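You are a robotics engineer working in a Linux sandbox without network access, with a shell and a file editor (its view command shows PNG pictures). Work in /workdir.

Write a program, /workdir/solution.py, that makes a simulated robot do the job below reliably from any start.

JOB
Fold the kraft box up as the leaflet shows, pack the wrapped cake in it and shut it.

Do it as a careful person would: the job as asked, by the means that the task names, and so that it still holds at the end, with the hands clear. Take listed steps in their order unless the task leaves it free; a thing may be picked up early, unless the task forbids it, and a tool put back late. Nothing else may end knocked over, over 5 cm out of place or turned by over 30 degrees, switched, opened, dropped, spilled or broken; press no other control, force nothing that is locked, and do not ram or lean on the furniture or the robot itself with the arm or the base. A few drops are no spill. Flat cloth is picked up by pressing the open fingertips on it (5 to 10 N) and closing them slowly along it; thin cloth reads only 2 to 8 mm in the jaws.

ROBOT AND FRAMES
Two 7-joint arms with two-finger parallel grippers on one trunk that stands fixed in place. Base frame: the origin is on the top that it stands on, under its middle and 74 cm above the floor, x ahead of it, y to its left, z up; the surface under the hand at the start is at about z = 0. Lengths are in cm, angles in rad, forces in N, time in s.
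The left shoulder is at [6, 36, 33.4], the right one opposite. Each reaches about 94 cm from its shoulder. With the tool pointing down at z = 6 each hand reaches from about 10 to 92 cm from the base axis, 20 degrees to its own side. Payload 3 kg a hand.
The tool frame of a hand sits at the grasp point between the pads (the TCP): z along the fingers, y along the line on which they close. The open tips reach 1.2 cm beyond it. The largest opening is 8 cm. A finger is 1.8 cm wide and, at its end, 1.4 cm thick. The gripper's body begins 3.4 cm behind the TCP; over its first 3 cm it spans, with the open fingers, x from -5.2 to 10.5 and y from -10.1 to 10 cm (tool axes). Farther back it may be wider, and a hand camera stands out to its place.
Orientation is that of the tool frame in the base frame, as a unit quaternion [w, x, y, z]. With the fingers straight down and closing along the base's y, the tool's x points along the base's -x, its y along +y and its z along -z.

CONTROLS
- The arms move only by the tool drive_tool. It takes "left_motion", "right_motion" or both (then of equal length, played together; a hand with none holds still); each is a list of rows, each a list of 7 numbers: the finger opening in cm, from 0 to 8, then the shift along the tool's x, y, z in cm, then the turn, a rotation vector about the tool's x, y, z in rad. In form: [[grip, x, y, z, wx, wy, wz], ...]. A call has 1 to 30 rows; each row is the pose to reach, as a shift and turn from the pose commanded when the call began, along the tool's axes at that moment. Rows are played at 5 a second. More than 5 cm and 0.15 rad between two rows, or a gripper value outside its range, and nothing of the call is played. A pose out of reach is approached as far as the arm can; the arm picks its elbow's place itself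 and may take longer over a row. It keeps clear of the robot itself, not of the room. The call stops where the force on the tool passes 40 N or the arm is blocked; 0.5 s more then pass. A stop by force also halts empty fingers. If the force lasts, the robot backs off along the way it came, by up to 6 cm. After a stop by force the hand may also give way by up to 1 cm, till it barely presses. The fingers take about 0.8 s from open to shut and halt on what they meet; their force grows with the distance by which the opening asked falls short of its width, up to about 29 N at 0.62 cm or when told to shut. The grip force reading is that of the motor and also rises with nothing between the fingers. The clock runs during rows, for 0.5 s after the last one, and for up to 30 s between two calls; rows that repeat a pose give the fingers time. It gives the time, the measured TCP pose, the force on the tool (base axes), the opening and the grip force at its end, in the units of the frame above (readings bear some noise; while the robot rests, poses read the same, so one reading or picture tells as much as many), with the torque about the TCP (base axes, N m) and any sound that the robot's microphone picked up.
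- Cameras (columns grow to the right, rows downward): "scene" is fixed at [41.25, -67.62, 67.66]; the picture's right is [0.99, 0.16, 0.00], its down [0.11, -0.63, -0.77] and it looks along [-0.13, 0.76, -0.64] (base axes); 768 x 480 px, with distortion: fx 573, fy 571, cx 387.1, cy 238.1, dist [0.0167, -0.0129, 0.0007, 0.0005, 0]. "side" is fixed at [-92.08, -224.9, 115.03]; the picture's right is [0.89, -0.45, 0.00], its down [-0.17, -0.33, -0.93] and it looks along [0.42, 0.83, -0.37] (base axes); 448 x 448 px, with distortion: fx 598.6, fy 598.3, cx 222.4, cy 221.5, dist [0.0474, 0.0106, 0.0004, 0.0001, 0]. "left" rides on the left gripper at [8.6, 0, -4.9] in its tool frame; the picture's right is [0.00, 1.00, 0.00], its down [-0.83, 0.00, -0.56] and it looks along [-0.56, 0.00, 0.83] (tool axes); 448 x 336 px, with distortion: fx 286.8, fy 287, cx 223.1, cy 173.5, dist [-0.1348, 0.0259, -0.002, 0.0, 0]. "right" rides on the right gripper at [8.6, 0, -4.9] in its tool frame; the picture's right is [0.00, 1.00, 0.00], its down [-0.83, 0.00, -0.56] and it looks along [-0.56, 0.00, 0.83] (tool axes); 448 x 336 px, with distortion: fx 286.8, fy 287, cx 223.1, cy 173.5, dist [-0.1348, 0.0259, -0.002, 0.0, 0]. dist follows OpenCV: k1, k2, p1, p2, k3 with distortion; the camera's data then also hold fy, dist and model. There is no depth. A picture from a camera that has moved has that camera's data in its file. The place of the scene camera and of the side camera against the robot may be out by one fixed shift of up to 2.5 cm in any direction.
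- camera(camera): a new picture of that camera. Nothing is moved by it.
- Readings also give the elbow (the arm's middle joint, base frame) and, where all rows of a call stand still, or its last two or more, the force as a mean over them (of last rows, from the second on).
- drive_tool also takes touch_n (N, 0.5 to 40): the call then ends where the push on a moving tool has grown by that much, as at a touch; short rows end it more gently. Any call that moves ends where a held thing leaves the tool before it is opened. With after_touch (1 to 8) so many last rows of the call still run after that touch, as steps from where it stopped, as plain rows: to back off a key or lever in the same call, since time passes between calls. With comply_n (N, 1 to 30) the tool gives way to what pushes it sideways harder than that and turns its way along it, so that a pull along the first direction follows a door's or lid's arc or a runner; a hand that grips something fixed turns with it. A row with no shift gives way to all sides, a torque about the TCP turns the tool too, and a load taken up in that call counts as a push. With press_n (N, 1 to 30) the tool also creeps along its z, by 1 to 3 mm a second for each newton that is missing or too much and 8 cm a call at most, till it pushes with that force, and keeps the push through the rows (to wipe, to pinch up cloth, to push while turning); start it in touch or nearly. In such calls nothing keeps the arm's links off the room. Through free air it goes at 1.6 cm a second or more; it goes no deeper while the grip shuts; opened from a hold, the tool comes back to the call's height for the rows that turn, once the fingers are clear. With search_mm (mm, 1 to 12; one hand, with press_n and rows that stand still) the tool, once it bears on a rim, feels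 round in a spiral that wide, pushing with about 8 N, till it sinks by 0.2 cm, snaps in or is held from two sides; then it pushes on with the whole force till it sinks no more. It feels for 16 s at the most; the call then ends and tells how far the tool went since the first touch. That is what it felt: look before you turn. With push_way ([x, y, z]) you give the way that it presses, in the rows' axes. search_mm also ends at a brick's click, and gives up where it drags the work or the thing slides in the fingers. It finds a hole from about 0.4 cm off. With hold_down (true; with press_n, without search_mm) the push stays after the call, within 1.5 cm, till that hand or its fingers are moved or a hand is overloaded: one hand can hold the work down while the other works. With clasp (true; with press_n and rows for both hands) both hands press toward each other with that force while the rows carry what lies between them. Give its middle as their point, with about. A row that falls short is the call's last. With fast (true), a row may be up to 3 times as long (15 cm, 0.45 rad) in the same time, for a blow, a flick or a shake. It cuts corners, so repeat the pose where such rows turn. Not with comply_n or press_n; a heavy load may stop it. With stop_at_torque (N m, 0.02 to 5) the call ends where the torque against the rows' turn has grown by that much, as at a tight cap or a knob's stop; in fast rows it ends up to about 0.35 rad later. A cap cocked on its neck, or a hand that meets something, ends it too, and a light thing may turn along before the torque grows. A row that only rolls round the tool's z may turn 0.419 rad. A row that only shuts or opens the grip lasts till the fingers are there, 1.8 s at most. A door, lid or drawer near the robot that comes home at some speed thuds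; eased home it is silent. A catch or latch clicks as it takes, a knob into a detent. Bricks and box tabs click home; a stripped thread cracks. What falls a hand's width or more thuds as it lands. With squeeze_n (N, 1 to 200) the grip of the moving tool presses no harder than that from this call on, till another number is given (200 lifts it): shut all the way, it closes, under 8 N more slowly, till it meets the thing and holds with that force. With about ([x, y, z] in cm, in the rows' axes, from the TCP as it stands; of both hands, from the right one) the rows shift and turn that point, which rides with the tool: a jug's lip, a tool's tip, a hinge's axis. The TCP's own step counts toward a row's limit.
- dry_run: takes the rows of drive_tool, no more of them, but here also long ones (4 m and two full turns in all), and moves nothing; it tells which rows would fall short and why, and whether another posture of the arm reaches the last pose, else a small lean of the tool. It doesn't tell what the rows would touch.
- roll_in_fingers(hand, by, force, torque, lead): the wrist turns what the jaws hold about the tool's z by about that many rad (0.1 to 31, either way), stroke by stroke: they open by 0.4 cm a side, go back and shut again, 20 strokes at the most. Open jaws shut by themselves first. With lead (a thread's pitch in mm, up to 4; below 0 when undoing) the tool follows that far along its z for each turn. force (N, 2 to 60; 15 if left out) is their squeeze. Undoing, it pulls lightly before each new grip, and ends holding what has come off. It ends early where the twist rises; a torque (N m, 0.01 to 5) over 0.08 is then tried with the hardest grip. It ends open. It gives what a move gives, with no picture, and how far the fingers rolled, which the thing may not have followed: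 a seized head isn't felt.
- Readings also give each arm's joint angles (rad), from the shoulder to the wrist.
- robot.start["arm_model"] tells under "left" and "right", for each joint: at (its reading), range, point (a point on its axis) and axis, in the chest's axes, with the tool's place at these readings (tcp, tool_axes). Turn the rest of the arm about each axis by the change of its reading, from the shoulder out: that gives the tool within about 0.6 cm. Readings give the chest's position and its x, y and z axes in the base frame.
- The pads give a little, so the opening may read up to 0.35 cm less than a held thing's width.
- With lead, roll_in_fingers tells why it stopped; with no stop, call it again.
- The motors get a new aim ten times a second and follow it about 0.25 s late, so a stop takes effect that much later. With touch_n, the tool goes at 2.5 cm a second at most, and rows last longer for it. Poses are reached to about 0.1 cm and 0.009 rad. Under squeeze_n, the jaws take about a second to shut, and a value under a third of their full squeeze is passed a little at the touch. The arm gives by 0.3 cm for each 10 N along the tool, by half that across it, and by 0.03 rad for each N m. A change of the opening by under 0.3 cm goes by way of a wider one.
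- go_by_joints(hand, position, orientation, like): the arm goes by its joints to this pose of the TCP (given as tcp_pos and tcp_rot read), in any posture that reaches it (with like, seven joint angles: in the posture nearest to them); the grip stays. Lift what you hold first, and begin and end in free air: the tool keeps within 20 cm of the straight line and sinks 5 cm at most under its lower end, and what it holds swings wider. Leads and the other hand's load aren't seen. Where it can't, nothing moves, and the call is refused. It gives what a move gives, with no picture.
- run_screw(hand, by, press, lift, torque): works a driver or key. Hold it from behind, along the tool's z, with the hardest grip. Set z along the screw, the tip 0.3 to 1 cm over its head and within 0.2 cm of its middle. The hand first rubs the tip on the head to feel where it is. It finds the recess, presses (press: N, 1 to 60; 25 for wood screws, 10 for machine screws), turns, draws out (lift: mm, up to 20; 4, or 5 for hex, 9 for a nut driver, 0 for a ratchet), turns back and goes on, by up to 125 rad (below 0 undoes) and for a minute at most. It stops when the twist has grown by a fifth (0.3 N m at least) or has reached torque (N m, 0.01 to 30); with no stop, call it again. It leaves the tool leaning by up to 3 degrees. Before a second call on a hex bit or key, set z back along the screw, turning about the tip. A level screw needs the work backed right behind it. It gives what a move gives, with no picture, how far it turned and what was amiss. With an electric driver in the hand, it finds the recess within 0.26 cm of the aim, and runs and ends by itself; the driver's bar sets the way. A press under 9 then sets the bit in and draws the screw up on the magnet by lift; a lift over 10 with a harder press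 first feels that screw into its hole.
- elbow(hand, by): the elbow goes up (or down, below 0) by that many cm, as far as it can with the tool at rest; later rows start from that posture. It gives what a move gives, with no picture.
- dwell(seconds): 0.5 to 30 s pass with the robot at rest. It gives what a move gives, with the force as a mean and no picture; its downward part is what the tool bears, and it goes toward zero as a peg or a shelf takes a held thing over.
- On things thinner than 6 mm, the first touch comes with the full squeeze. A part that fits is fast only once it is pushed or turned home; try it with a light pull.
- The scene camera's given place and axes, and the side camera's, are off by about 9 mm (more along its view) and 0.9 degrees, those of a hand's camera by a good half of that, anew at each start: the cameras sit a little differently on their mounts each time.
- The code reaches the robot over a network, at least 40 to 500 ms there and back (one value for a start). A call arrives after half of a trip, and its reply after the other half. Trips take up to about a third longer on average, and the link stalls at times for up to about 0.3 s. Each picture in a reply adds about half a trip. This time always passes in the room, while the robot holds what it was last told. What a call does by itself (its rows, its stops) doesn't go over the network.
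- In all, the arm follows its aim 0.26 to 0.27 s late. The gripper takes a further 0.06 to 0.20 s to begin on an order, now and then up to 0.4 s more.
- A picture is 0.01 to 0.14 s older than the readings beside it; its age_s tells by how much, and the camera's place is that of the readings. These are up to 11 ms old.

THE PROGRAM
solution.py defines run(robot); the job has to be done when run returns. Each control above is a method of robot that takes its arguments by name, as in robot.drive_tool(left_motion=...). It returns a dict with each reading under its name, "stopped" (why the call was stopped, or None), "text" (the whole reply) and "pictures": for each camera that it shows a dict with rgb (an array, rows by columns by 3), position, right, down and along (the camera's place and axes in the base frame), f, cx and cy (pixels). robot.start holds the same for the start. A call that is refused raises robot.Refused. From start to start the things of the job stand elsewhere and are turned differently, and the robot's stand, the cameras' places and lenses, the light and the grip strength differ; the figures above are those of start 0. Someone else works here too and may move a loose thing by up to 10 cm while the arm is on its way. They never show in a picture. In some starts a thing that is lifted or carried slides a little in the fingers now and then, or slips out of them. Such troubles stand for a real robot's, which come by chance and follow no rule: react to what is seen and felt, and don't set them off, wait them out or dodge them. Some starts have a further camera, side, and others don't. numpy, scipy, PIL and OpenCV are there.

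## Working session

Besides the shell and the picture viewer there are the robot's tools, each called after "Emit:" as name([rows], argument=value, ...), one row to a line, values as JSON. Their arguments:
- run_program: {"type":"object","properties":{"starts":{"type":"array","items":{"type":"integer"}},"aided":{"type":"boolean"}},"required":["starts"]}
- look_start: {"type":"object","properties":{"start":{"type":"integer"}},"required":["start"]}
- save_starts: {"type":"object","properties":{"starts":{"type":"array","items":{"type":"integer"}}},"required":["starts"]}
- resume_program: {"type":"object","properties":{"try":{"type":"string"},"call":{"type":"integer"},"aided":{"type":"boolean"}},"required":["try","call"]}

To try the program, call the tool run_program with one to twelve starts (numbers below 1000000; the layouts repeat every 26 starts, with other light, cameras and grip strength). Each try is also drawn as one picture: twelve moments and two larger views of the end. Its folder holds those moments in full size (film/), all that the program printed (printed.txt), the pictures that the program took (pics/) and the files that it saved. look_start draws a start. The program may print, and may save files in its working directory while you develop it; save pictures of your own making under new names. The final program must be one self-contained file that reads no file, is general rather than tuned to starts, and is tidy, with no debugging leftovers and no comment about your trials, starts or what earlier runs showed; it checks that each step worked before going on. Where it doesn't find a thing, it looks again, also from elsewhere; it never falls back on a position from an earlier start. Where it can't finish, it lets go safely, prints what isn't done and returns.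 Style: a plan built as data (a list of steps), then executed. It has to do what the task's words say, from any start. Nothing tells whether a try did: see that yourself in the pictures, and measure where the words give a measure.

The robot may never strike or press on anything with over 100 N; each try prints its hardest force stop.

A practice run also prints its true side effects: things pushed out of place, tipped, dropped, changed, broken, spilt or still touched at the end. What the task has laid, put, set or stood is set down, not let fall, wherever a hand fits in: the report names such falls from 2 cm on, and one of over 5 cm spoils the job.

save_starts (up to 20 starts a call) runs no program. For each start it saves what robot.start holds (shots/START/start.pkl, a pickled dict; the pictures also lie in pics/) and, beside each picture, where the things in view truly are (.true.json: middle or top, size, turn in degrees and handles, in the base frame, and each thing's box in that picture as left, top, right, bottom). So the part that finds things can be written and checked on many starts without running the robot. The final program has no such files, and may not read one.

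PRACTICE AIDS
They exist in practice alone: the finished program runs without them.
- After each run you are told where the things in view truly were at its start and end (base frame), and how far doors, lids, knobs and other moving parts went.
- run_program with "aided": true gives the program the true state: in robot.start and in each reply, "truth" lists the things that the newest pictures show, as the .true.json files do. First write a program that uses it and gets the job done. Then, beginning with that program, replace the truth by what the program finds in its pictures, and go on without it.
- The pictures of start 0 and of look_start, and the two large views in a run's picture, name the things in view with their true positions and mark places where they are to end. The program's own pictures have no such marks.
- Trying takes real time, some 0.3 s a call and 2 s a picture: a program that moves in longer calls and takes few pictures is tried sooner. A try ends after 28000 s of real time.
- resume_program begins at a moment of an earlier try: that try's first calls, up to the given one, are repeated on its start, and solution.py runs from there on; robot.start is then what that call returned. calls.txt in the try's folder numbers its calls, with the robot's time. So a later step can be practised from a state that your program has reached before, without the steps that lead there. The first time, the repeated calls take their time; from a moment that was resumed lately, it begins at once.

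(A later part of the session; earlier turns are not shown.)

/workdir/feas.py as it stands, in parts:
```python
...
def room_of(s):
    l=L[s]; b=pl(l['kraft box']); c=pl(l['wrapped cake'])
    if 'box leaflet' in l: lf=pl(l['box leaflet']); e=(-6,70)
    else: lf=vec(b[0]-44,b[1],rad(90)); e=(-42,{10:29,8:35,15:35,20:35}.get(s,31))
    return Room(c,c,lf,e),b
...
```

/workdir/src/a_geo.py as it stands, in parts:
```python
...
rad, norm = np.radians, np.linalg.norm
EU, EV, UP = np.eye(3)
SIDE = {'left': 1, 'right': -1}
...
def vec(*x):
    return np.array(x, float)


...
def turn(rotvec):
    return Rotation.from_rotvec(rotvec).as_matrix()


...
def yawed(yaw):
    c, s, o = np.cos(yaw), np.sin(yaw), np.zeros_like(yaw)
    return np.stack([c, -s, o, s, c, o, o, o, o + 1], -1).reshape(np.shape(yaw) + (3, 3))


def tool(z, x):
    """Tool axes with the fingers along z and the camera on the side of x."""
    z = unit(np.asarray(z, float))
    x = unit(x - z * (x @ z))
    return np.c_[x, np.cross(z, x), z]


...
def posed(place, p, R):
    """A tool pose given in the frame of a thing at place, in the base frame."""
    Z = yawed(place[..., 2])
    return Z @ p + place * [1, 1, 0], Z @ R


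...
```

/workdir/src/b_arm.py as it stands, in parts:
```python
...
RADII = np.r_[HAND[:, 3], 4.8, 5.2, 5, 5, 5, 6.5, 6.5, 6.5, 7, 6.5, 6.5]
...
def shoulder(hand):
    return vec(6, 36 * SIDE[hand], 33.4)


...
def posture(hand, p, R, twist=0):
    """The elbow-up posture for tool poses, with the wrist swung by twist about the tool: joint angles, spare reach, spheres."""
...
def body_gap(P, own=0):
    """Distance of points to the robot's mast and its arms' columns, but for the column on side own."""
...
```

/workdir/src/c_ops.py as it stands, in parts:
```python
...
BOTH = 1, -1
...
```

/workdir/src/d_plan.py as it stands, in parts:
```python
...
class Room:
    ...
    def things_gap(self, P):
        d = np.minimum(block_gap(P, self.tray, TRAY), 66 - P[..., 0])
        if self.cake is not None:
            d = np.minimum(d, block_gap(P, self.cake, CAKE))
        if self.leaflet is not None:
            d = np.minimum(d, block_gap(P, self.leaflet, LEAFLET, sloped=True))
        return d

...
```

```bash
cd /workdir && cat src/d_plan.py src/e_rig.py
```

```text
# ---------------------------------------------------------------- where and how to work

AMPLE = 2.2


def park_way(hand):
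    return vec(32, 48 * SIDE[hand], 36), tool(-UP, -EU), 8


def grasps_in(state):
    """The ways to hold the box: by an upright flap, else by pressing on it."""
    return [(flap, *way) for flap, ways in PINCHES.items() if state.get(flap, 0) > 35 for way in ways] or PRESSES


def key_frames(moves, first):
    """The pairs of hand poses that a fold passes through, the most different first; a parked hand is left out."""
    now, frames = dict(first), []
    for _, paths, _ in moves:
        for ways in zip(*paths.values()):
            now.update(zip(paths, ways))
            frames.append(dict(now))
    marks = np.array([[np.r_[f[r][0], 12 * f[r][1].ravel()] if r in f else np.full(12, 99.0) for r in ('work', 'hold')]
                      for f in frames])
    chosen, far = [], norm(marks - marks[0], axis=-1).max(-1) % 200 + 1e3
    while far.max() > 2.5:
        chosen.append(far.argmax())
        far = np.minimum(far, norm(marks - marks[chosen[-1]], axis=-1).max(-1))
    return [frames[i] for i in chosen]


class Room:
    """What stands about on the table, and how much room that leaves to the card and the arms (cm)."""

    def __init__(self, tray, cake, leaflet, edges):
        self.tray, self.cake, self.leaflet, self.edges = tray, cake, leaflet, edges
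        self.parked = {h: posture(h, *park_way(h)[:2])[2] for h in SIDE}

    def things_gap(self, P):
        d = np.minimum(block_gap(P, self.tray, TRAY), 66 - P[..., 0])
        if self.cake is not None:
            d = np.minimum(d, block_gap(P, self.cake, CAKE))
        if self.leaflet is not None:
            d = np.minimum(d, block_gap(P, self.leaflet, LEAFLET, sloped=True))
        return d

    def on_table(self, places, points):
        x = placed(places, points)[..., 0]
        return np.minimum(x.min(-1) - self.edges[0], self.edges[1] - x.max(-1))

    def card_room(self, places, points):
        room = np.empty(len(places))
        for i in range(0, len(places), 2000):
            P = placed(places[i:i + 2000], points)
            room[i:i + 2000] = np.minimum(self.things_gap(P).min(-1), body_gap(P[:, points[:, 2] > 0.5]).min(-1, initial=99) + 0.5)
        return 0.6 + 0.8 * room

    def arm_room(self, hand, p, R):
        q, spare, S = posture(hand, p, R)
        gap = (np.minimum(body_gap(S, SIDE[hand]), self.things_gap(S)) - RADII)[..., :-2].min(-1)
        return np.minimum(spare, gap), S, q

    def frame_room(self, places, ways):
        """Room for hands whose waypoints are given in the box frame; a hand without one is parked."""
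        room, spheres = np.full(len(places), np.inf), dict(self.parked)
        for hand, (p, R, _) in ways.items():
            mine, spheres[hand], _ = self.arm_room(hand, *posed(places, p, R))
            room = np.minimum(room, mine)
        live = room > -1
        left, right = (S[live] if S.ndim == 3 else S for S in spheres.values())
        room[live] = np.minimum(room[live], arm_gap(left, right, RADII + SWAY))
        return room

    def fold_room(self, places, room, job, worker, least, state):
        """Room for a fold at each place; room is what the card alone has there."""
        hands = {'work': worker, 'hold': OTHER[worker]}
        room = np.minimum(room, self.on_table(places, job['ground']))
        for frame in key_frames(job['moves'], {'hold': grasp_way(state, job['grasp'])} if job['grasp'] else {}):
            live = np.flatnonzero(room > least)
            if len(live):
                ways = {hands[role]: way for role, way in frame.items()}
                room[live] = np.minimum(room[live], self.frame_room(places[live], ways))
        return room


def shortfall(room):
    return np.maximum(AMPLE - room, 0) ** 2


class Routes:
    """The cheapest ways to slide the card from its place to any other, with changes of grasp."""

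    def __init__(self, room, place, state, held):
        self.room, self.place, self.state, self.flat = room, place, state, grasps_in(state) == PRESSES
        self.points = card_points(state)
        self.grasps = list(product(SIDE, grasps_in(state)))
        self.least = min(0.3, self.card_room(place[None])[0] - 0.7)
        steps = np.arange(-4, 41, 2.0) + place[0] % 2, np.arange(-31, 31, 2.0) + (place[1] + 1) % 2
        grid = np.stack(np.meshgrid(*steps, place[2] + rad(np.arange(0, 10 if self.flat else 360, 10)), indexing='ij'), -1)
        self.places = grid.reshape(-1, 3)
        self.start = np.argmin(norm(self.places - place, axis=1))
        self.places[self.start] = place
        n, card = len(self.places), self.card_room(self.places)
        live = np.flatnonzero(card > self.least)
        index = np.arange(n).reshape(grid.shape[:3])
        a = np.r_[index[1:].ravel(), index[:, 1:].ravel(), index.ravel()]
        b = np.r_[index[:-1].ravel(), index[:, :-1].ravel(), np.roll(index, 1, 2).ravel()]
        rows, columns, costs = [], [], []
        for k, grasp in enumerate(self.grasps, 1):
            arm = np.full(n, -np.inf)
            arm[live] = self.grasp_room(self.places[live], grasp)
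            good, cost = arm > 0.3, 0.2 + 0.1 * shortfall(np.maximum(np.minimum(arm, card), -5))
            link, takes = good[a] & good[b], np.flatnonzero(good)
            rows += [k * n + a[link], takes]
            columns += [k * n + b[link], k * n + takes]
            costs += [(cost[a] + cost[b])[link] / 2, 3 + 5 * cost[takes]]
        graph = sparse.csr_matrix((np.concatenate(costs), (np.concatenate(rows), np.concatenate(columns))),
                                  shape=(n * (len(self.grasps) + 1),) * 2)
        first = self.start + (n * (1 + self.grasps.index(held)) if held in self.grasps else 0)
        cost, self.before = dijkstra(graph, False, first, return_predecessors=True)
        self.cost = cost.reshape(-1, n)

    def card_room(self, places):
        ground = np.pad(rect(-3, 3, -3, 9 if self.flat else 3), ((0, 0), (0, 1)))
        return np.minimum(self.room.card_room(places, self.points), self.room.on_table(places, ground))

    def grasp_room(self, places, grasp):
        way = grasp_way(self.state, grasp[1])
        room = self.room.frame_room(places, {grasp[0]: way})
        return np.minimum(room, self.room.on_table(places, way[0][None]) - 4) if self.flat else room

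    def layer(self, grasp):
        return 1 + self.grasps.index(grasp) if grasp else 0

    def legs(self, goal, grasp):
        """The way to a place as a list of (grasp, places), with needless corners cut."""
        n, nodes = len(self.places), [self.layer(grasp) * len(self.places) + goal]
        while self.before[nodes[-1]] >= 0:
            nodes.append(self.before[nodes[-1]])
        return [(self.grasps[k - 1], self.straightened(self.grasps[k - 1], self.places[[i % n for i in run]]))
                for k, run in groupby(nodes[::-1], lambda i: i // n) if k]

    def straightened(self, grasp, places):
        def room(P):
            return np.minimum(self.card_room(P), self.grasp_room(P, grasp))

        places[:, 2] = np.unwrap(places[:, 2])
        had, path, i = np.minimum(room(places), AMPLE), [places[:1]], 0
        while i < len(places) - 1:
            for j in range(len(places) - 1, i, -1):
                line = np.linspace(places[i], places[j], 2 + int(norm((places[j] - places[i]) * [1, 1, 16]) / 1.5))[1:]
                if j == i + 1 or room(line).min() > had[i:j + 1].min() - 0.2:
                    break
            path.append(line)
            i = j
        return np.concatenate(path)


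def choose(routes, jobs, reluctance=1, workers=SIDE):
    """The variant of a fold, the working hand and the place that leave most room for least sliding about."""
    best, room, cards = (np.inf,), routes.room, {}
    for job, worker in product(jobs, workers):
        grasp = (OTHER[worker], job['grasp']) if job['grasp'] else None
        travel = reluctance * routes.cost[routes.layer(grasp)]
        live = np.flatnonzero(travel < best[0])
        key = repr(job['states'])
        if key not in cards:
            cards[key] = room.card_room(routes.places, card_points(*job['states']))
        spare = room.fold_room(routes.places[live], cards[key][live], job, worker, -0.5, routes.state)
        cost = np.where(spare > -0.5, travel[live] + 6 * shortfall(spare), np.inf)
        if len(live) and cost.min() < best[0]:
            i = cost.argmin()
            best = cost[i], job, worker, grasp, live[i], spare[i]
    if len(best) == 1:
        raise Failed('there is no place with room for it')
    _, job, worker, grasp, goal, spare = best
    return job, worker, routes.legs(goal, grasp), routes.places[goal], spare


# ---------------------------------------------------------------- driving the robot

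class Rig:
    """The robot's controls, with absolute waypoints in the base frame."""

    def __init__(self, robot):
        self.robot, self.last, self.clicks = robot, robot.start, 0
        self.aim = {hand: self.measured(hand) for hand in SIDE}

    def call(self, control, **arguments):
        reply = getattr(self.robot, control)(**arguments)
        if 'left_tcp_pos' in reply:
            self.last = reply
        self.clicks += str(reply.get('heard', '')).count('click')
        DEBUG.reply(reply)
        return reply

    def reading(self, hand, name):
        return np.array(self.last[f'{hand}_{name}'], float)

    def measured(self, hand):
        R = Rotation.from_quat(np.roll(self.reading(hand, 'tcp_rot'), -1)).as_matrix()
        return self.reading(hand, 'tcp_pos'), R, float(np.clip(self.reading(hand, 'gripper_width'), 0, 8))

    def spheres(self, hand):
        return forward(hand, self.reading(hand, 'joint angles')[None])[2][0]

    def resync(self, hand):
        """Count further moves from where the hand really is."""
        self.aim[hand] = *self.measured(hand)[:2], self.aim[hand][2]

    def play(self, paths, step=4.0, **options):
        """Move hands through waypoints; tells whether they came to the end."""
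        rows, at = {hand: [] for hand in paths}, {hand: self.aim[hand] for hand in paths}
        for ways in zip(*paths.values()):
            to = dict(zip(paths, ways))
            turns = {h: rotvec(at[h][1].T @ to[h][1]) for h in paths}
            n = max(1, *(int(np.ceil(max(norm(to[h][0] - at[h][0]) / step, norm(turns[h]) / 0.14) - 1e-6)) for h in paths))
            for h in paths:
                (p, R, g), (q, _, G) = at[h], to[h]
                rows[h] += [(p + (q - p) * k, R @ turn(turns[h] * k), g + (G - g) * k) for k in np.arange(1, n + 1) / n]
            at = to
        done = 0
        while done < len(rows[h]):
            motions, part = {}, {hand: rows[hand][done:done + 30] for hand in paths}
            for hand in paths:
                p0, R0, _ = self.aim[hand]
                motions[hand + '_motion'] = [np.r_[np.clip(g, 0, 8), R0.T @ (p - p0), rotvec(R0.T @ R)].tolist()
                                             for p, R, g in part[hand]]
            reply = self.call('drive_tool', **motions, **options)
            self.aim.update({hand: part[hand][-1] for hand in paths})
            DEBUG.motion(self, motions, options)
            miss = max(norm(self.measured(hand)[0] - self.aim[hand][0]) for hand in paths)
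            if not reply['stopped'] and ('out of reach' not in reply['text'] or miss < 0.3):
                done += 30
                continue
            for hand in paths:
                self.resync(hand)
            slipped = re.search(r'row (\d+).*left the tool', reply['stopped'] or '')
            if not slipped:
                return False
            rest = {hand: rows[hand][done + int(slipped[1]) - 1:] for hand in paths}
            return self.play(rest, step, **options)
        return True

    def go(self, paths, **options):
        if not self.play(paths, **options):
            raise Failed('a hand was stopped on its way')

    def settle(self, hand, way):
        """Reach a waypoint in free air as exactly as the readings allow."""
        for _ in range(3):
            self.resync(hand)
            self.go({hand: [way, way]})
            miss = abs(self.measured(hand)[0] - way[0])
            if miss.max() < 0.05 and miss[2] < 0.025:
                break
        self.resync(hand)

    def jump(self, hand, q):
        """Go to a posture by the joints; if that is refused, lead the tool along the same way."""
        now = self.reading(hand, 'joint angles')
        p, R, _ = forward(hand, np.linspace(now, q, 3 + int(norm(q - now) / 0.2))[1:])
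        try:
            reply = self.call('go_by_joints', hand=hand, position=p[-1].tolist(), like=q.tolist(),
                              orientation=np.roll(Rotation.from_matrix(R[-1]).as_quat(), 1).tolist())
        except self.robot.Refused as e:
            DEBUG.log('   jump refused', str(e)[:150])
            return self.go({hand: [(*pose, self.aim[hand][2]) for pose in zip(p, R)]})
        self.resync(hand)
        if reply['stopped']:
            raise Failed('an arm was stopped on its way')
```

```bash
cd /workdir && cat src/g_run.py src/x_dev.py t_a.py mk2.py show.sh last.sh chain.py
```

```text
class Job:
    """The state of the work: the box's place and creases, and which hand holds it how."""

    def __init__(self, robot):
        self.rig = Rig(robot)
        self.state, self.held = {}, None
        self.room = self.place = None
        self.random = np.random.default_rng(0)

    def world(self, way, place=None):
        return *posed(self.place if place is None else place, *way[:2]), way[2]

    # ---- free moves

    def path_room(self, hand, corners):
        """Room along straight runs in joint space."""
        q = np.concatenate([np.linspace(a, b, 3 + int(norm(b - a) / 0.12)) for a, b in zip(corners, corners[1:])])
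        p, R, S = forward(hand, q)
        other = self.rig.spheres(OTHER[hand])
        card = cKDTree(placed(self.place, card_points(self.state))).query(S)[0]
        gap = np.minimum.reduce([body_gap(S, SIDE[hand]), self.room.things_gap(S), card - 0.5, S[..., 2]]) - RADII
        return np.minimum(gap[:, :-2].min(-1), arm_gap(S, other))

    def travel(self, hand, way):
        """Bring a free hand to a waypoint in the base frame, clear of everything."""
        start, goal = self.rig.measured(hand), way
        q0, q1 = self.rig.reading(hand, 'joint angles'), posture(hand, *goal[:2])[0]

        def stop(p, R):
            q, spare, _ = posture(hand, p, R)
            return [(p, R, q)] if spare > 0 else None

        def detour():
            share = self.random.random()
            p, R, _ = forward(hand, (q0 + share * (q1 - q0))[None] * [1, 1, 0, 1, 1, 1, 1])
            return stop(p[0] + self.random.normal(0, 7, 3) + 9 * UP, R[0])

        rise, drop = (stop(p + 8 * UP - 5 * R[:, 2], R) for p, R, _ in (start, goal))
        options = [[], rise, drop, rise and drop and rise + drop]
        options += [detour() for _ in range(20)] + [(rise or []) + (detour() or []) + (drop or []) for _ in range(40)]
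        best = -np.inf, None
        for stops in (o for o in options if o is not None):
            room = self.path_room(hand, [q0, *(s[2] for s in stops), q1])
            score = room.min() - min(2.5, room[0], room[-1])
            if score > best[0]:
                best = score, stops
            if score > -0.3:
                break
        DEBUG.log('   travel', hand, 'stops', len(best[1]), 'score %.1f' % best[0])
        for q in [*(s[2] for s in best[1]), q1]:
            self.rig.jump(hand, q)
        if abs(self.rig.aim[hand][2] - way[2]) > 0.01:
            self.rig.go({hand: [way]})

    def park(self, hand):
        way = park_way(hand)
        if norm(self.rig.measured(hand)[0] - way[0]) > 1:
            self.travel(hand, (*way[:2], self.rig.aim[hand][2]))

    # ---- holding and sliding the box

    def press(self, hand, way, force, stay=True):
        self.rig.go({hand: [shifted(way, 0.7 * UP)]})
        self.rig.resync(hand)
        self.rig.play({hand: [shifted(way, -0.4 * UP)]}, step=0.2, touch_n=4)
        self.bear(hand, force, stay, 1)

    def bear(self, hand, force, stay=True, rows=8):
        down = (self.rig.aim[hand][1].T @ -UP).tolist()
        self.rig.play({hand: [self.rig.aim[hand]] * rows}, press_n=force, push_way=down, hold_down=stay)
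        self.rig.resync(hand)

    def pinch_path(self, grasp):
        """The waypoints from a free flap to the flap as it is held; the first has the jaws at a slant that they can take."""
        flap, held = grasp[0], while_held(self.state, grasp[0])
        free = {name: self.state.get(name, 0) for name in held}
        slope = sum(free.values())
        near = {**free, flap: free[flap] + np.clip(slope, 62, 105) - slope}
        path = [pinch_way({n: near[n] + k * (held[n] - near[n]) for n in held}, *grasp) for k in np.linspace(0, 1, 5)]
        return [self.world(way) for way in [(pinch_way(free, *grasp)[0], *path[0][1:]), *path]]

    def take(self, hand, grasp):
        if grasp in PRESSES:
            way = self.world(press_way(*grasp))
            self.travel(hand, shifted(way, 7 * UP))
            self.press(hand, way, 7, stay=False)
        else:
            first, *path = self.pinch_path(grasp)
            self.travel(hand, backed(first, 7, 5))
            self.rig.go({hand: [shifted(first, 0, 5)]})
            self.rig.go({hand: [first]}, squeeze_n=4)
            DEBUG.state(self, 'take1', hand)
            self.rig.go({hand: path}, step=1)
            self.rig.settle(hand, path[-1])
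            self.rig.go({hand: path[-1:]}, squeeze_n=200)
            DEBUG.state(self, 'take3', hand)
        self.held = hand, grasp

    def release(self):
        if self.held:
            (hand, grasp), self.held = self.held, None
            if grasp not in PRESSES:
                path = self.pinch_path(grasp)[:0:-1]
                self.rig.go({hand: path + [shifted(path[-1], 0, 4)] * 3})
            self.rig.go({hand: [backed(self.rig.aim[hand], 8)]})

    def slide(self, legs):
        for (hand, grasp), places in legs:
            if self.held != (hand, grasp):
                self.release()
                self.park(OTHER[hand])
                self.find_box()
                self.take(hand, grasp)
            if len(places) > 1:
                self.park(OTHER[hand])
                p, R, opening = self.rig.aim[hand]
                Z = yawed(self.place[2]).T
                way = Z @ (p - self.place * [1, 1, 0]), Z @ R, opening
                if grasp in PRESSES:
                    path = [self.world(way, self.place + 1.15 * (place - self.place)) for place in places[1:]]
                    self.rig.go({hand: path}, step=0.8, press_n=7, push_way=(R.T @ -UP).tolist())
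                    self.rig.resync(hand)
                else:
                    self.rig.go({hand: [self.world(way, place) for place in places[1:]]})
                self.place = places[-1]
            DEBUG.state(self, 'slid')
            if grasp in PRESSES:
                self.release()
                return

    # ---- folds

    def arrange(self, build, choices, workers=SIDE):
        """Slide the box to where a fold can be done, and take the hold that it needs."""
        for n in range(5):
            self.find_box()
            jobs = variants(build, self.state, *choices)
            job, worker, legs, _, spare = choose(Routes(self.room, self.place, self.state, self.held), jobs, 1 + 3 * n, workers)
            DEBUG.log('==', build.__name__, worker, job['choice'], 'spare %.1f' % spare,
                      [(g, (p[-1] * [1, 1, 57.3]).round()) for g, p in legs])
            self.slide(legs)
            if not job['grasp']:
                self.release()
            if not any(len(places) > 1 for _, places in legs):
                break
        if not job['grasp']:
            for hand in SIDE:
                self.park(hand)
        elif not any('work' in paths for _, paths, _ in job['moves']):
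            self.park(worker)
        return job, worker

    def pack(self, *_):
        def grip(along, flip):
            return *posed(self.room.cake, vec(0, flip * along, 0.4 + CAKE_GRIP), tool(-UP, flip * EV)), 8

        cake, self.room.cake = self.room.cake, None
        tray, self.room.tray = self.room.tray, vec(999, 0, 0)
        self.room.cake, ways = cake, []
        for hand, along, flip in product(SIDE, (0, 1.5, -1.5), BOTH):
            way = grip(along, flip)
            self.room.cake = None
            room = min(self.room.frame_room(np.zeros((1, 3)), {hand: shifted(way, up * UP)})[0] for up in (0, 10))
            self.room.cake = cake
            ways.append((min(room, 2) - 0.3 * abs(along), hand, along, flip))
        self.room.tray = tray
        score, hand, along, flip = max(ways)
        DEBUG.log('cake', score, hand, along, flip)
        job, _ = self.arrange(lower_cake, ([along], BOTH), [hand])
        way = grip(along, flip)
        self.travel(hand, shifted(way, 10 * UP))
        DEBUG.look(self, hand)
        self.rig.go({hand: [way]})
        self.rig.go({hand: [shifted(way, 0, 0)]}, squeeze_n=14)
        DEBUG.state(self, 'cake', hand)
        self.rig.go({hand: [shifted(way, 16 * UP, 0)]}, step=2)
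        DEBUG.state(self, 'lifted', hand)
        self.room.cake = None
        self.execute(job, hand)

    def perform(self, build, *choices):
        if build is lower_cake:
            return self.pack()
        self.execute(*self.arrange(build, choices))

    def execute(self, job, worker, first=0):
        hands = {'work': worker, 'hold': OTHER[worker]}
        for k, (kind, paths, options) in list(enumerate(job['moves']))[first:]:
            DEBUG.mark(self, (job['choice'], worker, k))
            paths = {hands[role]: [self.world(way) for way in path] for role, path in paths.items()}
            self.act(kind, paths, **options)
            DEBUG.state(self, kind, next(iter(paths), worker))
        self.state = {**self.state, **job['after']}
        DEBUG.look(self)

    def act(self, kind, paths, seconds=0, force=0, step=4.0):
        hand, path = next(iter(paths.items()), (None, None))
        if kind == 'enter':
            self.travel(hand, path[0])
            DEBUG.look(self, hand)
        elif kind == 'go':
            self.rig.go(paths, step=step)
        elif kind == 'settle':
            for way in path:
                self.rig.settle(hand, way)
        elif kind == 'press':
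            self.press(hand, path[0], 27)
        elif kind == 'bear':
            self.bear(hand, force, False)
        elif kind == 'lift':
            self.rig.go({hand: [shifted(self.rig.aim[hand], 2.5 * UP)] * 2})
            self.rig.resync(hand)
        elif kind == 'pinch':
            self.rig.go({hand: [shifted(path[0], 0, self.rig.aim[hand][2])]}, step=1)
            self.rig.go(paths, squeeze_n=force)
        elif kind == 'touch':
            self.rig.play(paths, step=0.25, touch_n=force)
        elif kind == 'open':
            self.rig.resync(hand)
            self.rig.go({hand: [shifted(self.rig.aim[hand], 0.05 * UP, path[0][2])]}, squeeze_n=200)
        elif kind == 'click':
            before = self.rig.clicks
            for force in (14, 20, 26):
                self.rig.go({hand: [shifted(path[0], 0.2 * UP, 0.1)] * 4}, squeeze_n=200)
                DEBUG.state(self, 'squeezed', hand)
                self.rig.go({hand: [path[0]] * 2})
                self.rig.play({hand: [shifted(path[0], -1.3 * UP)]}, step=0.15, touch_n=force)
                self.rig.resync(hand)
                if self.rig.clicks >= before + 2:
                    break
            if self.rig.clicks == before:
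                raise Failed('the tabs did not click')
        elif kind == 'wait':
            self.rig.call('dwell', seconds=seconds)


TUCK_HOLDS = PINCHES['tuck']
PLAN = [
    *[(lift_flap, ('tuck', 'front'), (-4, 0, 4), BOTH, (0, 50, -50), BOTH, (10, 25))] * 2,
    (raise_walls, TUCK_HOLDS, (-3.5, 3.5), BOTH),
    *[(turn_ear, TUCK_HOLDS, ('front', 'back'), BOTH, BOTH)] * 4,
    *[(roll_side, TUCK_HOLDS, BOTH, BOTH)] * 2,
    *[(fold_wing, TUCK_HOLDS, BOTH, BOTH)] * 2,
    (lower_cake, (0,), BOTH),
    (shut_lid, TUCK_HOLDS, BOTH)]


import builtins, pickle
SHORT={'front wall':'F','back wall':'B','left front ear':'lfe','right front ear':'rfe','left back ear':'lbe','right back ear':'rbe','left outer wall':'lo','left wall top':'lt','left inner wall':'li','right outer wall':'ro','right wall top':'rt','right inner wall':'ri','lid':'L','left lid wing':'lw','right lid wing':'rw','tuck flap':'T'}
class Debug:
    def __init__(s): s.f=None; s.T={}; s.fresh={}; s.n=0; s.pics=True; s.M=[]; s.CK={}; s.step=0; s.Q=[]
    def log(s,*a):
        if s.f is None: s.f=open('log.txt','w')
        builtins.print(*a,file=s.f,flush=True)
    def reply(s,r,count=1):
        s.n+=count
        if 'left_tcp_pos' in r: s.Q=s.Q[-1:]+[{h:list(r[h+'_joint angles']) for h in SIDE}]
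        tr=r.get('truth') or []
        s.fresh={x['name']:x for x in (tr['things'] if isinstance(tr,dict) else tr)}; s.T.update(s.fresh)
        for l in r.get('text','').split('\n'):
            if l and 'as much as was asked' not in l and not l.startswith(('left_','right_','chest','time_s','right joints','left joints','truth','picture','stops so','hardest press','taken')): s.log('   !!',l[:200])
    def motion(s,rig,m,o):
        s.M.append((s.n,s.Q,m,o)); pickle.dump(s.M,open('motions.pkl','wb'))
    def mark(s,job,mid=None):
        s.CK[s.n]=pickle.dumps((job.place,job.state,job.held,job.rig.aim,job.room.__dict__,s.step,mid)); pickle.dump(s.CK,open('ck.pkl','wb'))
    def angles(s): return ' '.join('%s=%.0f'%(SHORT[n[10:]],x['now']) for n,x in sorted(s.fresh.items()) if n[10:] in SHORT and abs(x['now'])>0.7)
    def state(s,job,tag,h=None):
        h=h or (job.held[0] if job.held else 'left'); Z=yawed(job.place[2]).T; g=job.rig
        b=s.fresh.get('kraft box')
        s.log('%3d %-6s'%(s.n,tag),h[0],(Z@(g.measured(h)[0]-job.place*[1,1,0])).round(1),'F',(Z@g.reading(h,'contact_force')).round(0),'g=%.2f'%g.measured(h)[2],'|',s.angles(),('box %s %s t%s'%(b['centre'],b.get('yaw'),b.get('tilt')) if b else ''),'t=%.0f'%g.last['time_s'],'q3',*['%.2f'%g.reading(k,'joint angles')[2] for k in SIDE],'gap %.1f'%arm_gap(*[posture(k,*g.measured(k)[:2])[2] for k in SIDE]),'real %.1f'%arm_gap(*[g.spheres(k) for k in SIDE]),'dev',*['%.1f'%norm(g.spheres(k)-posture(k,*g.measured(k)[:2])[2],axis=1).max() for k in SIDE])
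    def look(s,job,h=None):
        if s.pics:
            for c in ([h] if h else ['scene']): job.rig.call('camera',camera=c)
            if not h: s.log('  ALL',' '.join('%s=%.0f'%(SHORT[n[10:]],x['now']) for n,x in sorted(s.T.items()) if n[10:] in SHORT and abs(x['now'])>0.7))
DEBUG=Debug()
def true_place(T):
    t=T['kraft box']; c=vec(*t['centre'][:2],0); yaw=rad(t['yaw']); best=0
    for n,at in (('lid',None),('tuck flap',None),('back wall',(0,HALF_V)),('front wall',(0,-HALF_V))):
        x=T.get('kraft box '+n)
        if x and at is None and abs(x['pivot'][2]-0.1)<0.06 and n in [k[10:] for k in DEBUG.fresh]:
            d=vec(*x['pivot'])-c
            if norm(d)>best: best=norm(d); y2=np.arctan2(d[1],d[0])-np.pi/2
    if best and abs(wrap(y2-yaw))<0.02: yaw=y2
    return c+yaw*UP
NAME={'F':'front','B':'back','L':'lid','T':'tuck',**{a+b:(n,s) for a,s in (('l',-1),('r',1)) for b,n in (('fe','front ear'),('be','back ear'),('w','wing'),('o','outer'),('t','top'),('i','inner'))}}
def truth_find_box(self):
    for n,x in DEBUG.T.items():
        if n[10:] in SHORT and not self.held:
            k=NAME[SHORT[n[10:]]]
            if abs(x['now'])>4 or k in self.state: self.state[k]=round(x['now'])
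    if self.held and self.state: return
    for c in ('scene','side','left','right'):
        if 'kraft box' in DEBUG.fresh: break
        try: self.rig.call('camera',camera=c)
        except self.rig.robot.Refused: pass
    if 'kraft box' in DEBUG.fresh:
        p=true_place(DEBUG.T); DEBUG.log('   find_box',(p*[1,1,57.3]).round(1),None if self.place is None else (self.place*[1,1,57.3]).round(1)); self.place=p
    else: DEBUG.log('   find_box: not in view')
def truth_room(job):
    T=DEBUG.T; pl=lambda t:vec(t['centre'][0],t['centre'][1],rad(t['yaw'])); b=pl(T['kraft box']); c=pl(T['wrapped cake'])
    if abs(wrap(b[2]+np.pi/2))<1.2: return Room(c,c,pl(T['box leaflet']),(-6,70))
    return Room(c,c,vec(b[0]-44,b[1],rad(90)),(-42,35 if b[0]>18 else 29 if b[0]<10 else 31))
import base64
Job.find_box=truth_find_box
def run(robot):
    DEBUG.reply(robot.start,0); job=Job(robot); first=0; mid=None
    if CK:
        job.place,job.state,job.held,job.rig.aim,room,first,mid=pickle.loads(base64.b64decode(CK[0])); DEBUG.n=CK[1]
        job.room=Room.__new__(Room); job.room.__dict__.update(room)
        DEBUG.state(job,'resume')
    else: job.room=truth_room(job); job.find_box()
    try:
        for k,step in list(enumerate(PLAN))[first:]:
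            DEBUG.step=k
            if mid:
                job.execute(dict(step[0](job.state,*mid[0]),choice=mid[0]),mid[1],mid[2] if CK[2] is None else CK[2]); mid=None
            else:
                DEBUG.mark(job); DEBUG.log('CK',DEBUG.n,'step',k); job.perform(*step)
    except Failed as e: DEBUG.log('FAILED',e); DEBUG.look(job)
import sys,glob,base64,pickle
# mk2.py main.py [run call [move index]]
s=''.join(open(f).read() for f in sorted(glob.glob('src/[a-x]_*.py')))+'\n'
a=sys.argv[2:]; ck=None
if a:
    C=pickle.load(open(glob.glob('runs/%s*/ck.pkl'%a[0])[0],'rb')); n=int(a[1])
    if n not in C: print(sorted(C))
    print(pickle.loads(C[n])[5:]); ck=base64.b64encode(C[n]).decode(),n,int(a[2]) if a[2:] else None
s+='CK=%r\n'%(ck,)+open(sys.argv[1]).read()
open('solution.py','w').write(s); compile(s,'solution.py','exec')
#!/bin/bash
# compact log of the newest run: show.sh [sed range]
./last.sh 230 | grep -v 'travel\|find_box\|enter\|settle\|take2\|take3\| wait ' | sed 's/ q3.*//; s/ t=[0-9]*//; s/ 0.1\]/]/; s/ t0$//; s/  */ /g; s/\([0-9]\)\.\([] ]\)/\1\2/g' | python3 -c "
import sys,re
last={};box=None
for l in sys.stdin:
    l=l.rstrip()
    if '|' in l:
        a,b=l.split('|',1); bx=b[b.index('box'):] if 'box' in b else box
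        d=dict(re.findall(r'(\w+)=(-?\d+)',b)); ch=' '.join(k+'='+v for k,v in d.items() if abs(int(v)-int(last.get(k,0)))>1)
        for k,v in d.items():
            if abs(int(v)-int(last.get(k,0)))>1: last[k]=v
        l=a+'| '+ch+(' '+bx if bx!=box else ''); box=bx
    print(l)
" | sed -n "${1:-1,200}p"
#!/bin/bash
# prints the logs of the newest run
n=$(ls runs | sed 's/_.*//' | sort -n | tail -1); for d in runs/${n}_*; do echo "== $d"; sed 's/np.float64(\([-0-9.]*\))/\1/g' $d/log.txt | cut -c1-${1:-190}; tail -n 8 $d/printed.txt | cut -c1-200; done
from diag import *
N=int(sys.argv[1])
for s in map(int,sys.argv[2:]):
    room,place=room_of(s); state={}; held=None; print('==',s,place[:2],np.degrees(place[2]).round())
    for b,*ch in PLAN[:N]:
        t=time.time(); r=Routes(room,place,state,held); jobs=variants(b,state,*ch); name=b.__name__
        try: job,w,legs,place,spare=choose(r,jobs)
        except Failed: print(name,'NONE',np.isfinite(r.cost[0]).sum()); job=jobs[0]; state={**state,**job['after']}; held=None; continue
        if spare<1.3: print('%-10s %-5s %s spare %.1f'%(name,w,np.r_[place[:2],np.degrees(wrap(place[2]))].round(),spare),job['choice'],[(g[0][0]+str(g[1][0])[0],len(p)) for g,p in legs],why(room,place,job,w,state),flush=True)
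        state={**state,**job['after']}; held=(OTHER[w],job['grasp']) if job['grasp'] else None
```

```bash
cd /workdir && cat feas.py feas2.py diag.py q5.py vis.py lay.py; ls runs | tail -30
```

```text
import sys,time,pickle
exec(''.join(open(f'src/{f}.py').read() for f in('a_geo','b_arm','c_ops','d_plan')))
s=open('src/g_run.py').read(); exec(s[s.index('TUCK_HOLDS ='):])
L=pickle.load(open('lay.pkl','rb'))
def pl(t): return vec(t[0][0],t[0][1],rad(t[2]))
def room_of(s):
    l=L[s]; b=pl(l['kraft box']); c=pl(l['wrapped cake'])
    if 'box leaflet' in l: lf=pl(l['box leaflet']); e=(-6,70)
    else: lf=vec(b[0]-44,b[1],rad(90)); e=(-42,{10:29,8:35,15:35,20:35}.get(s,31))
    return Room(c,c,lf,e),b
if __name__=='__main__':
  N=int(sys.argv[1])
  for s in map(int,sys.argv[2:]):
    room,place=room_of(s); state={}; held=None; print('==',s,place[:2],np.degrees(place[2]).round())
    for b,*ch in PLAN[:N]:
        t=time.time(); r=Routes(room,place,state,held); t1=time.time(); jobs=variants(b,state,*ch); name=b.__name__
        try: job,w,legs,place,spare=choose(r,jobs)
        except Failed: print(name,'NONE',np.isfinite(r.cost[0]).sum()); job=jobs[0]; state={**state,**job['after']}; held=None; continue
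        print('%-10s %-5s %s spare %.1f'%(name,w,np.r_[place[:2],np.degrees(wrap(place[2]))].round(),spare),job['choice'],[(g[0][0]+str(g[1][0])[0],*g[1][1:],len(p)) for g,p in legs],'%.0f+%.0fs'%(t1-t,time.time()-t1),flush=True)
        state={**state,**job['after']}; held=(OTHER[w],job['grasp']) if job['grasp'] else None
# feas2.py ck first : offline chain from a checkpoint
from feas import *
place,state,held,aim,rd=pickle.load(open(sys.argv[1],'rb')); room=Room.__new__(Room); room.__dict__.update(rd)
for b,*ch in PLAN[int(sys.argv[2]):]:
    t=time.time(); r=Routes(room,place,state,held); jobs=variants(b,state,*ch); name=b.__name__
    try: job,w,legs,place,spare=choose(r,jobs)
    except Failed: print(name,'NONE'); job=jobs[0]; state={**state,**job['after']}; held=None; continue
    print('%-10s %-5s %s spare %.1f'%(name,w,np.r_[place[:2],np.degrees(wrap(place[2]))].round(),spare),job['choice'],[(g[0][0],g[1][1:],len(p)) for g,p in legs],'%.0fs'%(time.time()-t),flush=True)
    state={**state,**job['after']}; held=(OTHER[w],job['grasp']) if job['grasp'] else None
from feas import *
def why(room,place,job,worker,state):
    hands={'work':worker,'hold':OTHER[worker]}; P=place[None]; out={}
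    def put(k,v): out[k]=min(out.get(k,99),round(float(v),1))
    pts=card_points(*job['states']); X=placed(P,pts)
    put('card/things',0.6+0.8*room.things_gap(X).min()); put('card/body',1+0.8*body_gap(X[:,pts[:,2]>0.5]).min(initial=99)); put('table',room.on_table(P,job['ground'])[0])
    for fr in key_frames(job['moves'],{'hold':grasp_way(state,job['grasp'])} if job['grasp'] else {}):
        S=dict(room.parked)
        for r,w in fr.items():
            h=hands[r]; q,sp,s=posture(h,*posed(place,*w[:2])); S[h]=s
            m=np.minimum((q-LOWEST)*LEVER,(HIGHEST-q)*LEVER)
            put(r+(' q%d'%(m.argmin()+1) if m.min()<sp+1e-6 else ' swing'),sp)
            b=(body_gap(s,SIDE[h])-RADII)[:-2]; put(r+' body%d'%b.argmin(),b.min()); put(r+' things',(room.things_gap(s)-RADII).min())
        put('arms',arm_gap(S['left'],S['right'],RADII+SWAY))
    return {k:v for k,v in sorted(out.items(),key=lambda x:x[1]) if v<min(out.values())+1.2}
def draw(room,place,state,name,extra=()):
    im=np.full((700,900,3),255,np.uint8); px=lambda P:np.c_[450-5*np.atleast_2d(P)[:,1],420-5*np.atleast_2d(P)[:,0]].astype(np.int32)
    for s in (1,-1): cv2.circle(im,tuple(map(int,px(vec(6,36*s))[0])),46,(0,0,0))
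    cv2.circle(im,(450,420),27,(0,0,0))
    for e in room.edges: cv2.line(im,(0,420-5*e),(900,420-5*e),(150,150,150))
    for pl_,sz,c in ((room.tray,TRAY,(0,150,0)),(room.leaflet,LEAFLET,(200,0,0))):
        cv2.polylines(im,[px(placed(pl_,np.pad(rect(-sz[0]/2,sz[0]/2,-sz[1]/2,sz[1]/2),((0,0),(0,1)))))],True,c)
    for p,c in ((place,(0,100,200)),*extra):
        for k in folded(state).values(): cv2.polylines(im,[px(placed(p,k))],True,c)
    return im
if __name__=='__main__':
  ims=[]
  for s in map(int,sys.argv[1:]):
    room,place=room_of(s); state={'front':59,'tuck':63}
    G=np.stack(np.meshgrid(np.arange(-4,41,2.),np.arange(-31,31,2.),rad(np.arange(0,360,10)),indexing='ij'),-1).reshape(-1,3)
    jobs=variants(raise_walls,state,*PLAN[2][1:]); card=room.card_room(G,card_points(*jobs[0]['states'])); res=[]
    for job,w in product(jobs,SIDE):
        sp=room.fold_room(G,card,job,w,-1,state); i=sp.argmax(); res.append((sp[i],G[i],job,w))
    res.sort(key=lambda r:-r[0]); print('==',s)
    for sp,p,job,w in res[:4]: print('  %.1f'%sp,(p*[1,1,57.3]).round(),w,job['choice'],why(room,p,job,w,state))
    ims.append(draw(room,place,state,s,[(res[0][1],(0,0,255))])[100:600,100:800])
  while len(ims)%2: ims.append(0*ims[0])
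  cv2.imwrite('pics/diag.png',np.vstack([np.hstack(ims[i:i+2]) for i in range(0,len(ims),2)]))
from feas import *
for s in range(26):
    room,place=room_of(s); cake=room.cake; room.cake=None; room.tray=vec(999,0,0); out=[]
    for hand in SIDE:
      for lean in (0,10):
        best=(-99,)
        for along,flip,sg in product((0,1,-1),BOTH,BOTH if lean else (1,)):
            R=tool(-UP,flip*EV)@turn(rad(sg*lean)*EV); p,R=posed(cake,vec(0,along,4.55),R)
            tw=np.linspace(-3.1,3.1,63)[:,None]; r=99
            for up in (0,5):
                q,sp,S=posture(hand,p+up*UP+0*tw,R+0*tw[...,None],tw)
                own=S[:,:22]-shoulder(hand); own=(np.hypot(np.hypot(own[...,0],own[...,1]),np.maximum(own[...,2],0))-9-RADII[:22]).min(-1)
                r=np.minimum.reduce([r+0*sp,sp,own,(np.minimum(body_gap(S,SIDE[hand]),room.things_gap(S))-RADII)[:,:-2].min(-1)])
            i=r.argmax()
            if r[i]-0.2*abs(along)>best[0]: best=(r[i]-0.2*abs(along),hand[0],along,tw[i,0],q[i])
        out.append('%5.1f %s %2d tw%4.1f'%best[:4])
    print('%2d'%s,'d=%.0f'%np.hypot(cake[0]-6,abs(cake[1])-36),' | '.join(out))
import numpy as np, cv2, json
from PIL import Image
def load(p):
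    d=json.load(open(p+'.json')); d['rgb']=np.array(Image.open(p+'.png').convert('RGB')); return d
def project(cam,P):
    P=np.asarray(P,float); X=(P-np.array(cam['position']))@np.array([cam['right'],cam['down'],cam['along']]).T
    z=np.maximum(X[...,2],1e-3); x=X[...,0]/z; y=X[...,1]/z; k1,k2,p1,p2,k3=cam['dist']; r2=np.minimum(x*x+y*y,2.5); k=1+k1*r2+k2*r2*r2+k3*r2**3
    xd=x*k+2*p1*x*y+p2*(r2+2*x*x); yd=y*k+p1*(r2+2*y*y)+2*p2*x*y
    return np.stack([cam['f']*xd+cam['cx'],cam['fy']*yd+cam['cy']],-1)
def ortho(cam,c,yaw,ur,vr,res=0.04,z=0.2):
    u=np.arange(ur[0],ur[1],res); v=np.arange(vr[1],vr[0],-res); U,V=np.meshgrid(u,v)
    P=np.stack([c[0]+U*np.cos(yaw)-V*np.sin(yaw),c[1]+U*np.sin(yaw)+V*np.cos(yaw),0*U+z],-1)
    m=project(cam,P).astype(np.float32)
    return cv2.remap(cam['rgb'],m[...,0],m[...,1],cv2.INTER_CUBIC)
import json,glob,numpy as np,cv2,pickle
L={}
for s in range(26):
    T={}
    for f in glob.glob(f'shots/{s}/pics/*.true.json'):
        for t in json.load(open(f))['things']: T[t['name']]=t
    L[s]={k:(v['centre'],v.get('size'),v.get('yaw')) for k,v in T.items() if k in('kraft box','wrapped cake','cake tray','box leaflet','red t-shirt','yellow t-shirt')}
pickle.dump(L,open('lay.pkl','wb'))
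half=[(0,-13.3),(8.33,-13.1),(11.7,-12.9),(14,-11.5),(14,-6.3),(8.5,-6.2),(16.25,-6.1),(16.25,-5.7),(23.25,-5.7),(23.25,5.7),(16.25,5.7),(16.25,6.1),(8.5,6.2),(14,6.3),(14,11.5),(11.7,12.9),(8.33,13.1),(7.75,13.5),(11.5,15.2),(14.1,18.5),(14.1,22.6),(7.75,25),(7.3,25.3),(7.3,31.85)]
OUT=np.array(half+[(-u,v) for u,v in half[::-1]])
if __name__=='__main__':
    k=2.0; W,H=int(110*k),int(150*k); S=np.full((H*4,W*7,3),255,np.uint8)
    for s in range(26):
        im=np.full((H,W,3),245,np.uint8); c=np.array(L[s]['wrapped cake'][0]); m=-np.sign(c[1])
        px=lambda P:np.int32(np.c_[(np.array(P)[:,0]+35)*k,(75-np.array(P)[:,1])*k])
        def poly(c,yaw,P,col):
            a=np.radians(yaw); R=np.array([[np.cos(a),-np.sin(a)],[np.sin(a),np.cos(a)]]); cv2.fillPoly(im,[px(np.array(P)@R.T+c[:2])],col)
        rect=lambda a,b:[(-a/2,-b/2),(a/2,-b/2),(a/2,b/2),(-a/2,b/2)]
        b=L[s]['kraft box']; poly(b[0],b[2],OUT,(110,170,220))
        t=L[s]['wrapped cake']; poly(t[0],t[2],rect(13,19),(60,140,40)); poly(t[0],t[2],rect(5.6,12.5),(20,60,140))
        if 'box leaflet' in L[s]: t=L[s]['box leaflet']; poly(t[0],t[2],rect(42,19.3),(160,160,160))
        for p,r in(((0,0),4.5),((6,36),8),((6,-36),8)): cv2.circle(im,tuple(map(int,px([p])[0])),int(r*k),(0,0,0),1)
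        for p in((6,36),(6,-36)): cv2.circle(im,tuple(map(int,px([p])[0])),int(29*k),(200,120,120),1)
        cv2.line(im,*map(tuple,px([(31,-75),(31,75)]).tolist()),(0,0,255),1)
        cv2.putText(im,str(s),(3,16),0,0.6,(0,0,0),2); im[-1]=0; im[:,-1]=0
        S[s//7*H:s//7*H+H,s%7*W:s%7*W+W]=im
    cv2.imwrite('/tmp/a.png',S)
028_start9
029_start9
030_start5
030_start9
031_start9
032_start9
033_start9
034_start8
035_start8
036_start8
037_start8
038_start13
039_start13
040_start13
041_start13
041_start8
042_start13
043_start13
044_start13
045_start13
046_start13
047_start13
048_start13
049_start13
050_start13
051_start13
052_start13
053_start2
054_start13
055_start13
```

```bash
cd /workdir && cat > q8.py <<'EOF'
from feas import *
def best_for(room,cake,tws,leans,alongs,yaws=(0,)):
    best=(-99,)
    for hand in SIDE:
        for along,flip,lean,yw in product(alongs,BOTH,leans,yaws):
            if lean*1>28: continue
            R=yawed(rad(yw))@tool(-UP,flip*EV)@turn(rad(lean)*EV); p,R=posed(cake,vec(0,along,4.3),R)
            tw=np.array(tws,float)[:,None]; r=99
            for up in (0,4):
                q,sp,S=posture(hand,p+up*UP+0*tw,R+0*tw[...,None],tw)
                own=S[:,:22]-shoulder(hand); own=(np.hypot(np.hypot(own[...,0],own[...,1]),np.maximum(own[...,2],0))-9-RADII[:22]).min(-1)
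                r=np.minimum.reduce([r+0*sp,sp,own,(np.minimum(body_gap(S,SIDE[hand]),room.things_gap(S))-RADII)[:,:-2].min(-1)])
            i=r.argmax(); sc=min(r[i],3)-0.1*abs(along)-0.01*abs(lean)-0.02*abs(yw)
            if sc>best[0]: best=(sc,r[i],hand[0],along,lean,yw,tw[i,0])
    return '%5.1f %s a%2d l%3d y%3d tw%4.1f'%best[1:]
for s in range(26):
    room,place=room_of(s); cake=room.cake; room.cake=None; room.tray=vec(999,0,0)
    T=np.linspace(-3.1,3.1,32)
    print('%2d'%s,(cake*[1,1,57.3]).round(),'d=%.0f'%np.hypot(cake[0]-6,abs(cake[1])-36),' | '.join([best_for(room,cake,[0],[0,8,-8],[0,1,-1]),best_for(room,cake,T,[0,8,-8],[0,1,-1]),best_for(room,cake,[0],range(-45,30,9),[0,2,-2,4,-4],(0,20,-20)),best_for(room,cake,T,range(-45,30,9),[0,2,-2])]))
EOF
OMP_NUM_THREADS=1 python3 q8.py
```

```text
 0 [ 21. -25.  12.] d=19   1.2 l a 1 l -8 y  0 tw 0.0 |   1.2 l a 1 l -8 y  0 tw-0.1 |   3.1 l a 2 l-27 y  0 tw 0.0 |   3.4 l a 2 l-27 y  0 tw-0.5
 1 [ 15. -58.  89.] d=24  -3.4 r a-1 l  8 y  0 tw 0.0 |   3.1 r a 0 l -8 y  0 tw-2.5 |   2.9 r a-4 l 27 y  0 tw 0.0 |   3.1 r a 0 l -9 y  0 tw-2.5
 2 [12. 18. 95.] d=19   0.0 r a-1 l  8 y  0 tw 0.0 |   0.0 l a-1 l  8 y  0 tw-1.9 |   3.0 r a 0 l 27 y-20 tw 0.0 |   2.7 r a-2 l-45 y  0 tw-0.5
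 3 [ 24. -24. -86.] d=22   0.8 l a 1 l  0 y  0 tw 0.0 |   4.0 l a 0 l -8 y  0 tw 0.5 |   5.0 l a 0 l-36 y  0 tw 0.0 |   4.0 l a 0 l -9 y  0 tw 0.5
 4 [ 6. 18. 79.] d=18  -1.1 r a-1 l  8 y  0 tw 0.0 |  -1.1 l a-1 l  8 y  0 tw-2.1 |   3.2 r a-4 l-45 y  0 tw 0.0 |   1.7 r a-2 l-45 y  0 tw-0.7
 5 [  16.   59. -117.] d=25  -3.4 l a-1 l  8 y  0 tw 0.0 |   2.0 l a 0 l  0 y  0 tw-2.3 |   3.8 l a 0 l-45 y  0 tw 0.0 |   3.6 l a 0 l-45 y  0 tw-0.1
 6 [  12.   62. -174.] d=27   0.9 l a-1 l  8 y  0 tw 0.0 |   4.1 l a 0 l -8 y  0 tw-2.1 |   3.3 l a 0 l 18 y  0 tw 0.0 |   4.6 l a 0 l -9 y  0 tw-2.1
 7 [  19.   18. -173.] d=23   3.2 r a 0 l  0 y  0 tw 0.0 |   3.2 r a 0 l  0 y  0 tw-0.5 |   3.2 r a 0 l  0 y  0 tw 0.0 |   3.2 r a 0 l  0 y  0 tw-0.5
 8 [   9.   69. -117.] d=33   3.0 l a 0 l  0 y  0 tw 0.0 |   5.4 l a 0 l  0 y  0 tw-0.7 |   3.0 l a 0 l  0 y  0 tw 0.0 |   5.4 l a 0 l  0 y  0 tw-0.7
 9 [ 22. -27. -89.] d=18  -2.4 l a 1 l  0 y  0 tw 0.0 |   3.1 r a 1 l  0 y  0 tw-2.1 |   4.1 l a 0 l-45 y  0 tw 0.0 |   3.1 r a 2 l  0 y  0 tw-2.1
10 [   0.   20. -116.] d=17  -2.1 r a 1 l -8 y  0 tw 0.0 |  -2.1 l a 1 l -8 y  0 tw-2.1 |   2.4 r a 4 l-18 y-20 tw 0.0 |   0.3 r a 2 l-45 y  0 tw-1.3
11 [  14.   19. -124.] d=19   3.0 r a 1 l -8 y  0 tw 0.0 |   3.1 l a 1 l  0 y  0 tw 2.1 |   5.4 r a 0 l-18 y  0 tw 0.0 |   2.9 l a 0 l  0 y  0 tw-2.1
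12 [  18.   59. -164.] d=26  -0.8 l a-1 l  8 y  0 tw 0.0 |   3.5 l a 0 l -8 y  0 tw-2.5 |   4.1 l a 0 l 27 y  0 tw 0.0 |   3.7 l a 0 l -9 y  0 tw-2.5
13 [  20.  -59. -130.] d=27   0.8 r a 1 l -8 y  0 tw 0.0 |   4.1 r a 0 l  8 y  0 tw-2.1 |   3.3 r a 0 l-18 y  0 tw 0.0 |   3.1 r a 0 l -9 y  0 tw-0.7
14 [ 16. -18. 125.] d=20   3.8 l a 0 l -8 y  0 tw 0.0 |   2.9 r a 0 l  0 y  0 tw 2.1 |   4.1 l a 0 l -9 y  0 tw 0.0 |   2.9 r a 0 l  0 y  0 tw 2.1
15 [  19.   66. -131.] d=33   3.2 l a-1 l  0 y  0 tw 0.0 |   5.3 l a 0 l  0 y  0 tw-0.7 |   2.9 l a 0 l  0 y  0 tw 0.0 |   5.3 l a 0 l  0 y  0 tw-0.7
16 [ 21. -29.  15.] d=16  -2.8 l a 1 l -8 y  0 tw 0.0 |  -2.8 l a 1 l -8 y  0 tw-0.1 |   2.9 l a 4 l-27 y-20 tw 0.0 |   0.0 l a 2 l-45 y  0 tw 1.5
17 [ 20.  21. 172.] d=20   3.3 r a 0 l -8 y  0 tw 0.0 |   3.3 r a 0 l -8 y  0 tw-0.7 |   3.6 r a 0 l -9 y  0 tw 0.0 |   3.6 r a 0 l -9 y  0 tw-0.7
18 [  26.  -29. -156.] d=22   0.3 l a-1 l  8 y  0 tw 0.0 |   2.3 r a 1 l  0 y  0 tw-2.3 |   3.0 l a-4 l 27 y  0 tw 0.0 |   2.5 r a 2 l  0 y  0 tw-2.3
19 [20. 23.  5.] d=20   3.7 r a-1 l -8 y  0 tw 0.0 |   3.1 l a 0 l  0 y  0 tw-2.1 |   3.2 r a 0 l -9 y  0 tw 0.0 |   3.1 l a 0 l  0 y  0 tw-2.1
20 [ 12.  62. 121.] d=27  -0.3 l a-1 l  8 y  0 tw 0.0 |   3.5 l a 0 l -8 y  0 tw 2.5 |   3.3 l a 0 l 27 y  0 tw 0.0 |   3.7 l a 0 l -9 y  0 tw 2.5
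21 [ 16. -23.  86.] d=16  -0.9 l a-1 l  8 y  0 tw 0.0 |   0.1 r a-1 l  8 y  0 tw-2.7 |   3.6 l a-4 l-45 y  0 tw 0.0 |   4.2 l a-2 l-45 y  0 tw 0.3
22 [  16.   58. -150.] d=24  -2.8 l a-1 l  8 y  0 tw 0.0 |   3.5 l a 0 l -8 y  0 tw-2.5 |   4.4 l a 0 l-36 y  0 tw 0.0 |   3.9 l a 0 l -9 y  0 tw-2.5
23 [ 6. 19. 64.] d=17   0.2 r a-1 l  8 y  0 tw 0.0 |   0.2 l a-1 l  8 y  0 tw-2.1 |   3.4 r a-4 l 18 y  0 tw 0.0 |   3.2 r a-2 l-36 y  0 tw-0.9
24 [  1. -17.  12.] d=19  -1.0 l a-1 l  0 y  0 tw 0.0 |   1.1 r a 0 l  8 y  0 tw-2.1 |   1.1 r a 2 l 27 y-20 tw 0.0 |   1.6 r a-2 l  0 y  0 tw-2.1
25 [ 13.  65. 161.] d=29   3.1 l a-1 l  8 y  0 tw 0.0 |   4.6 l a 0 l  8 y  0 tw-0.7 |   5.7 l a 0 l 18 y  0 tw 0.0 |   4.1 l a 0 l -9 y  0 tw-1.9
```

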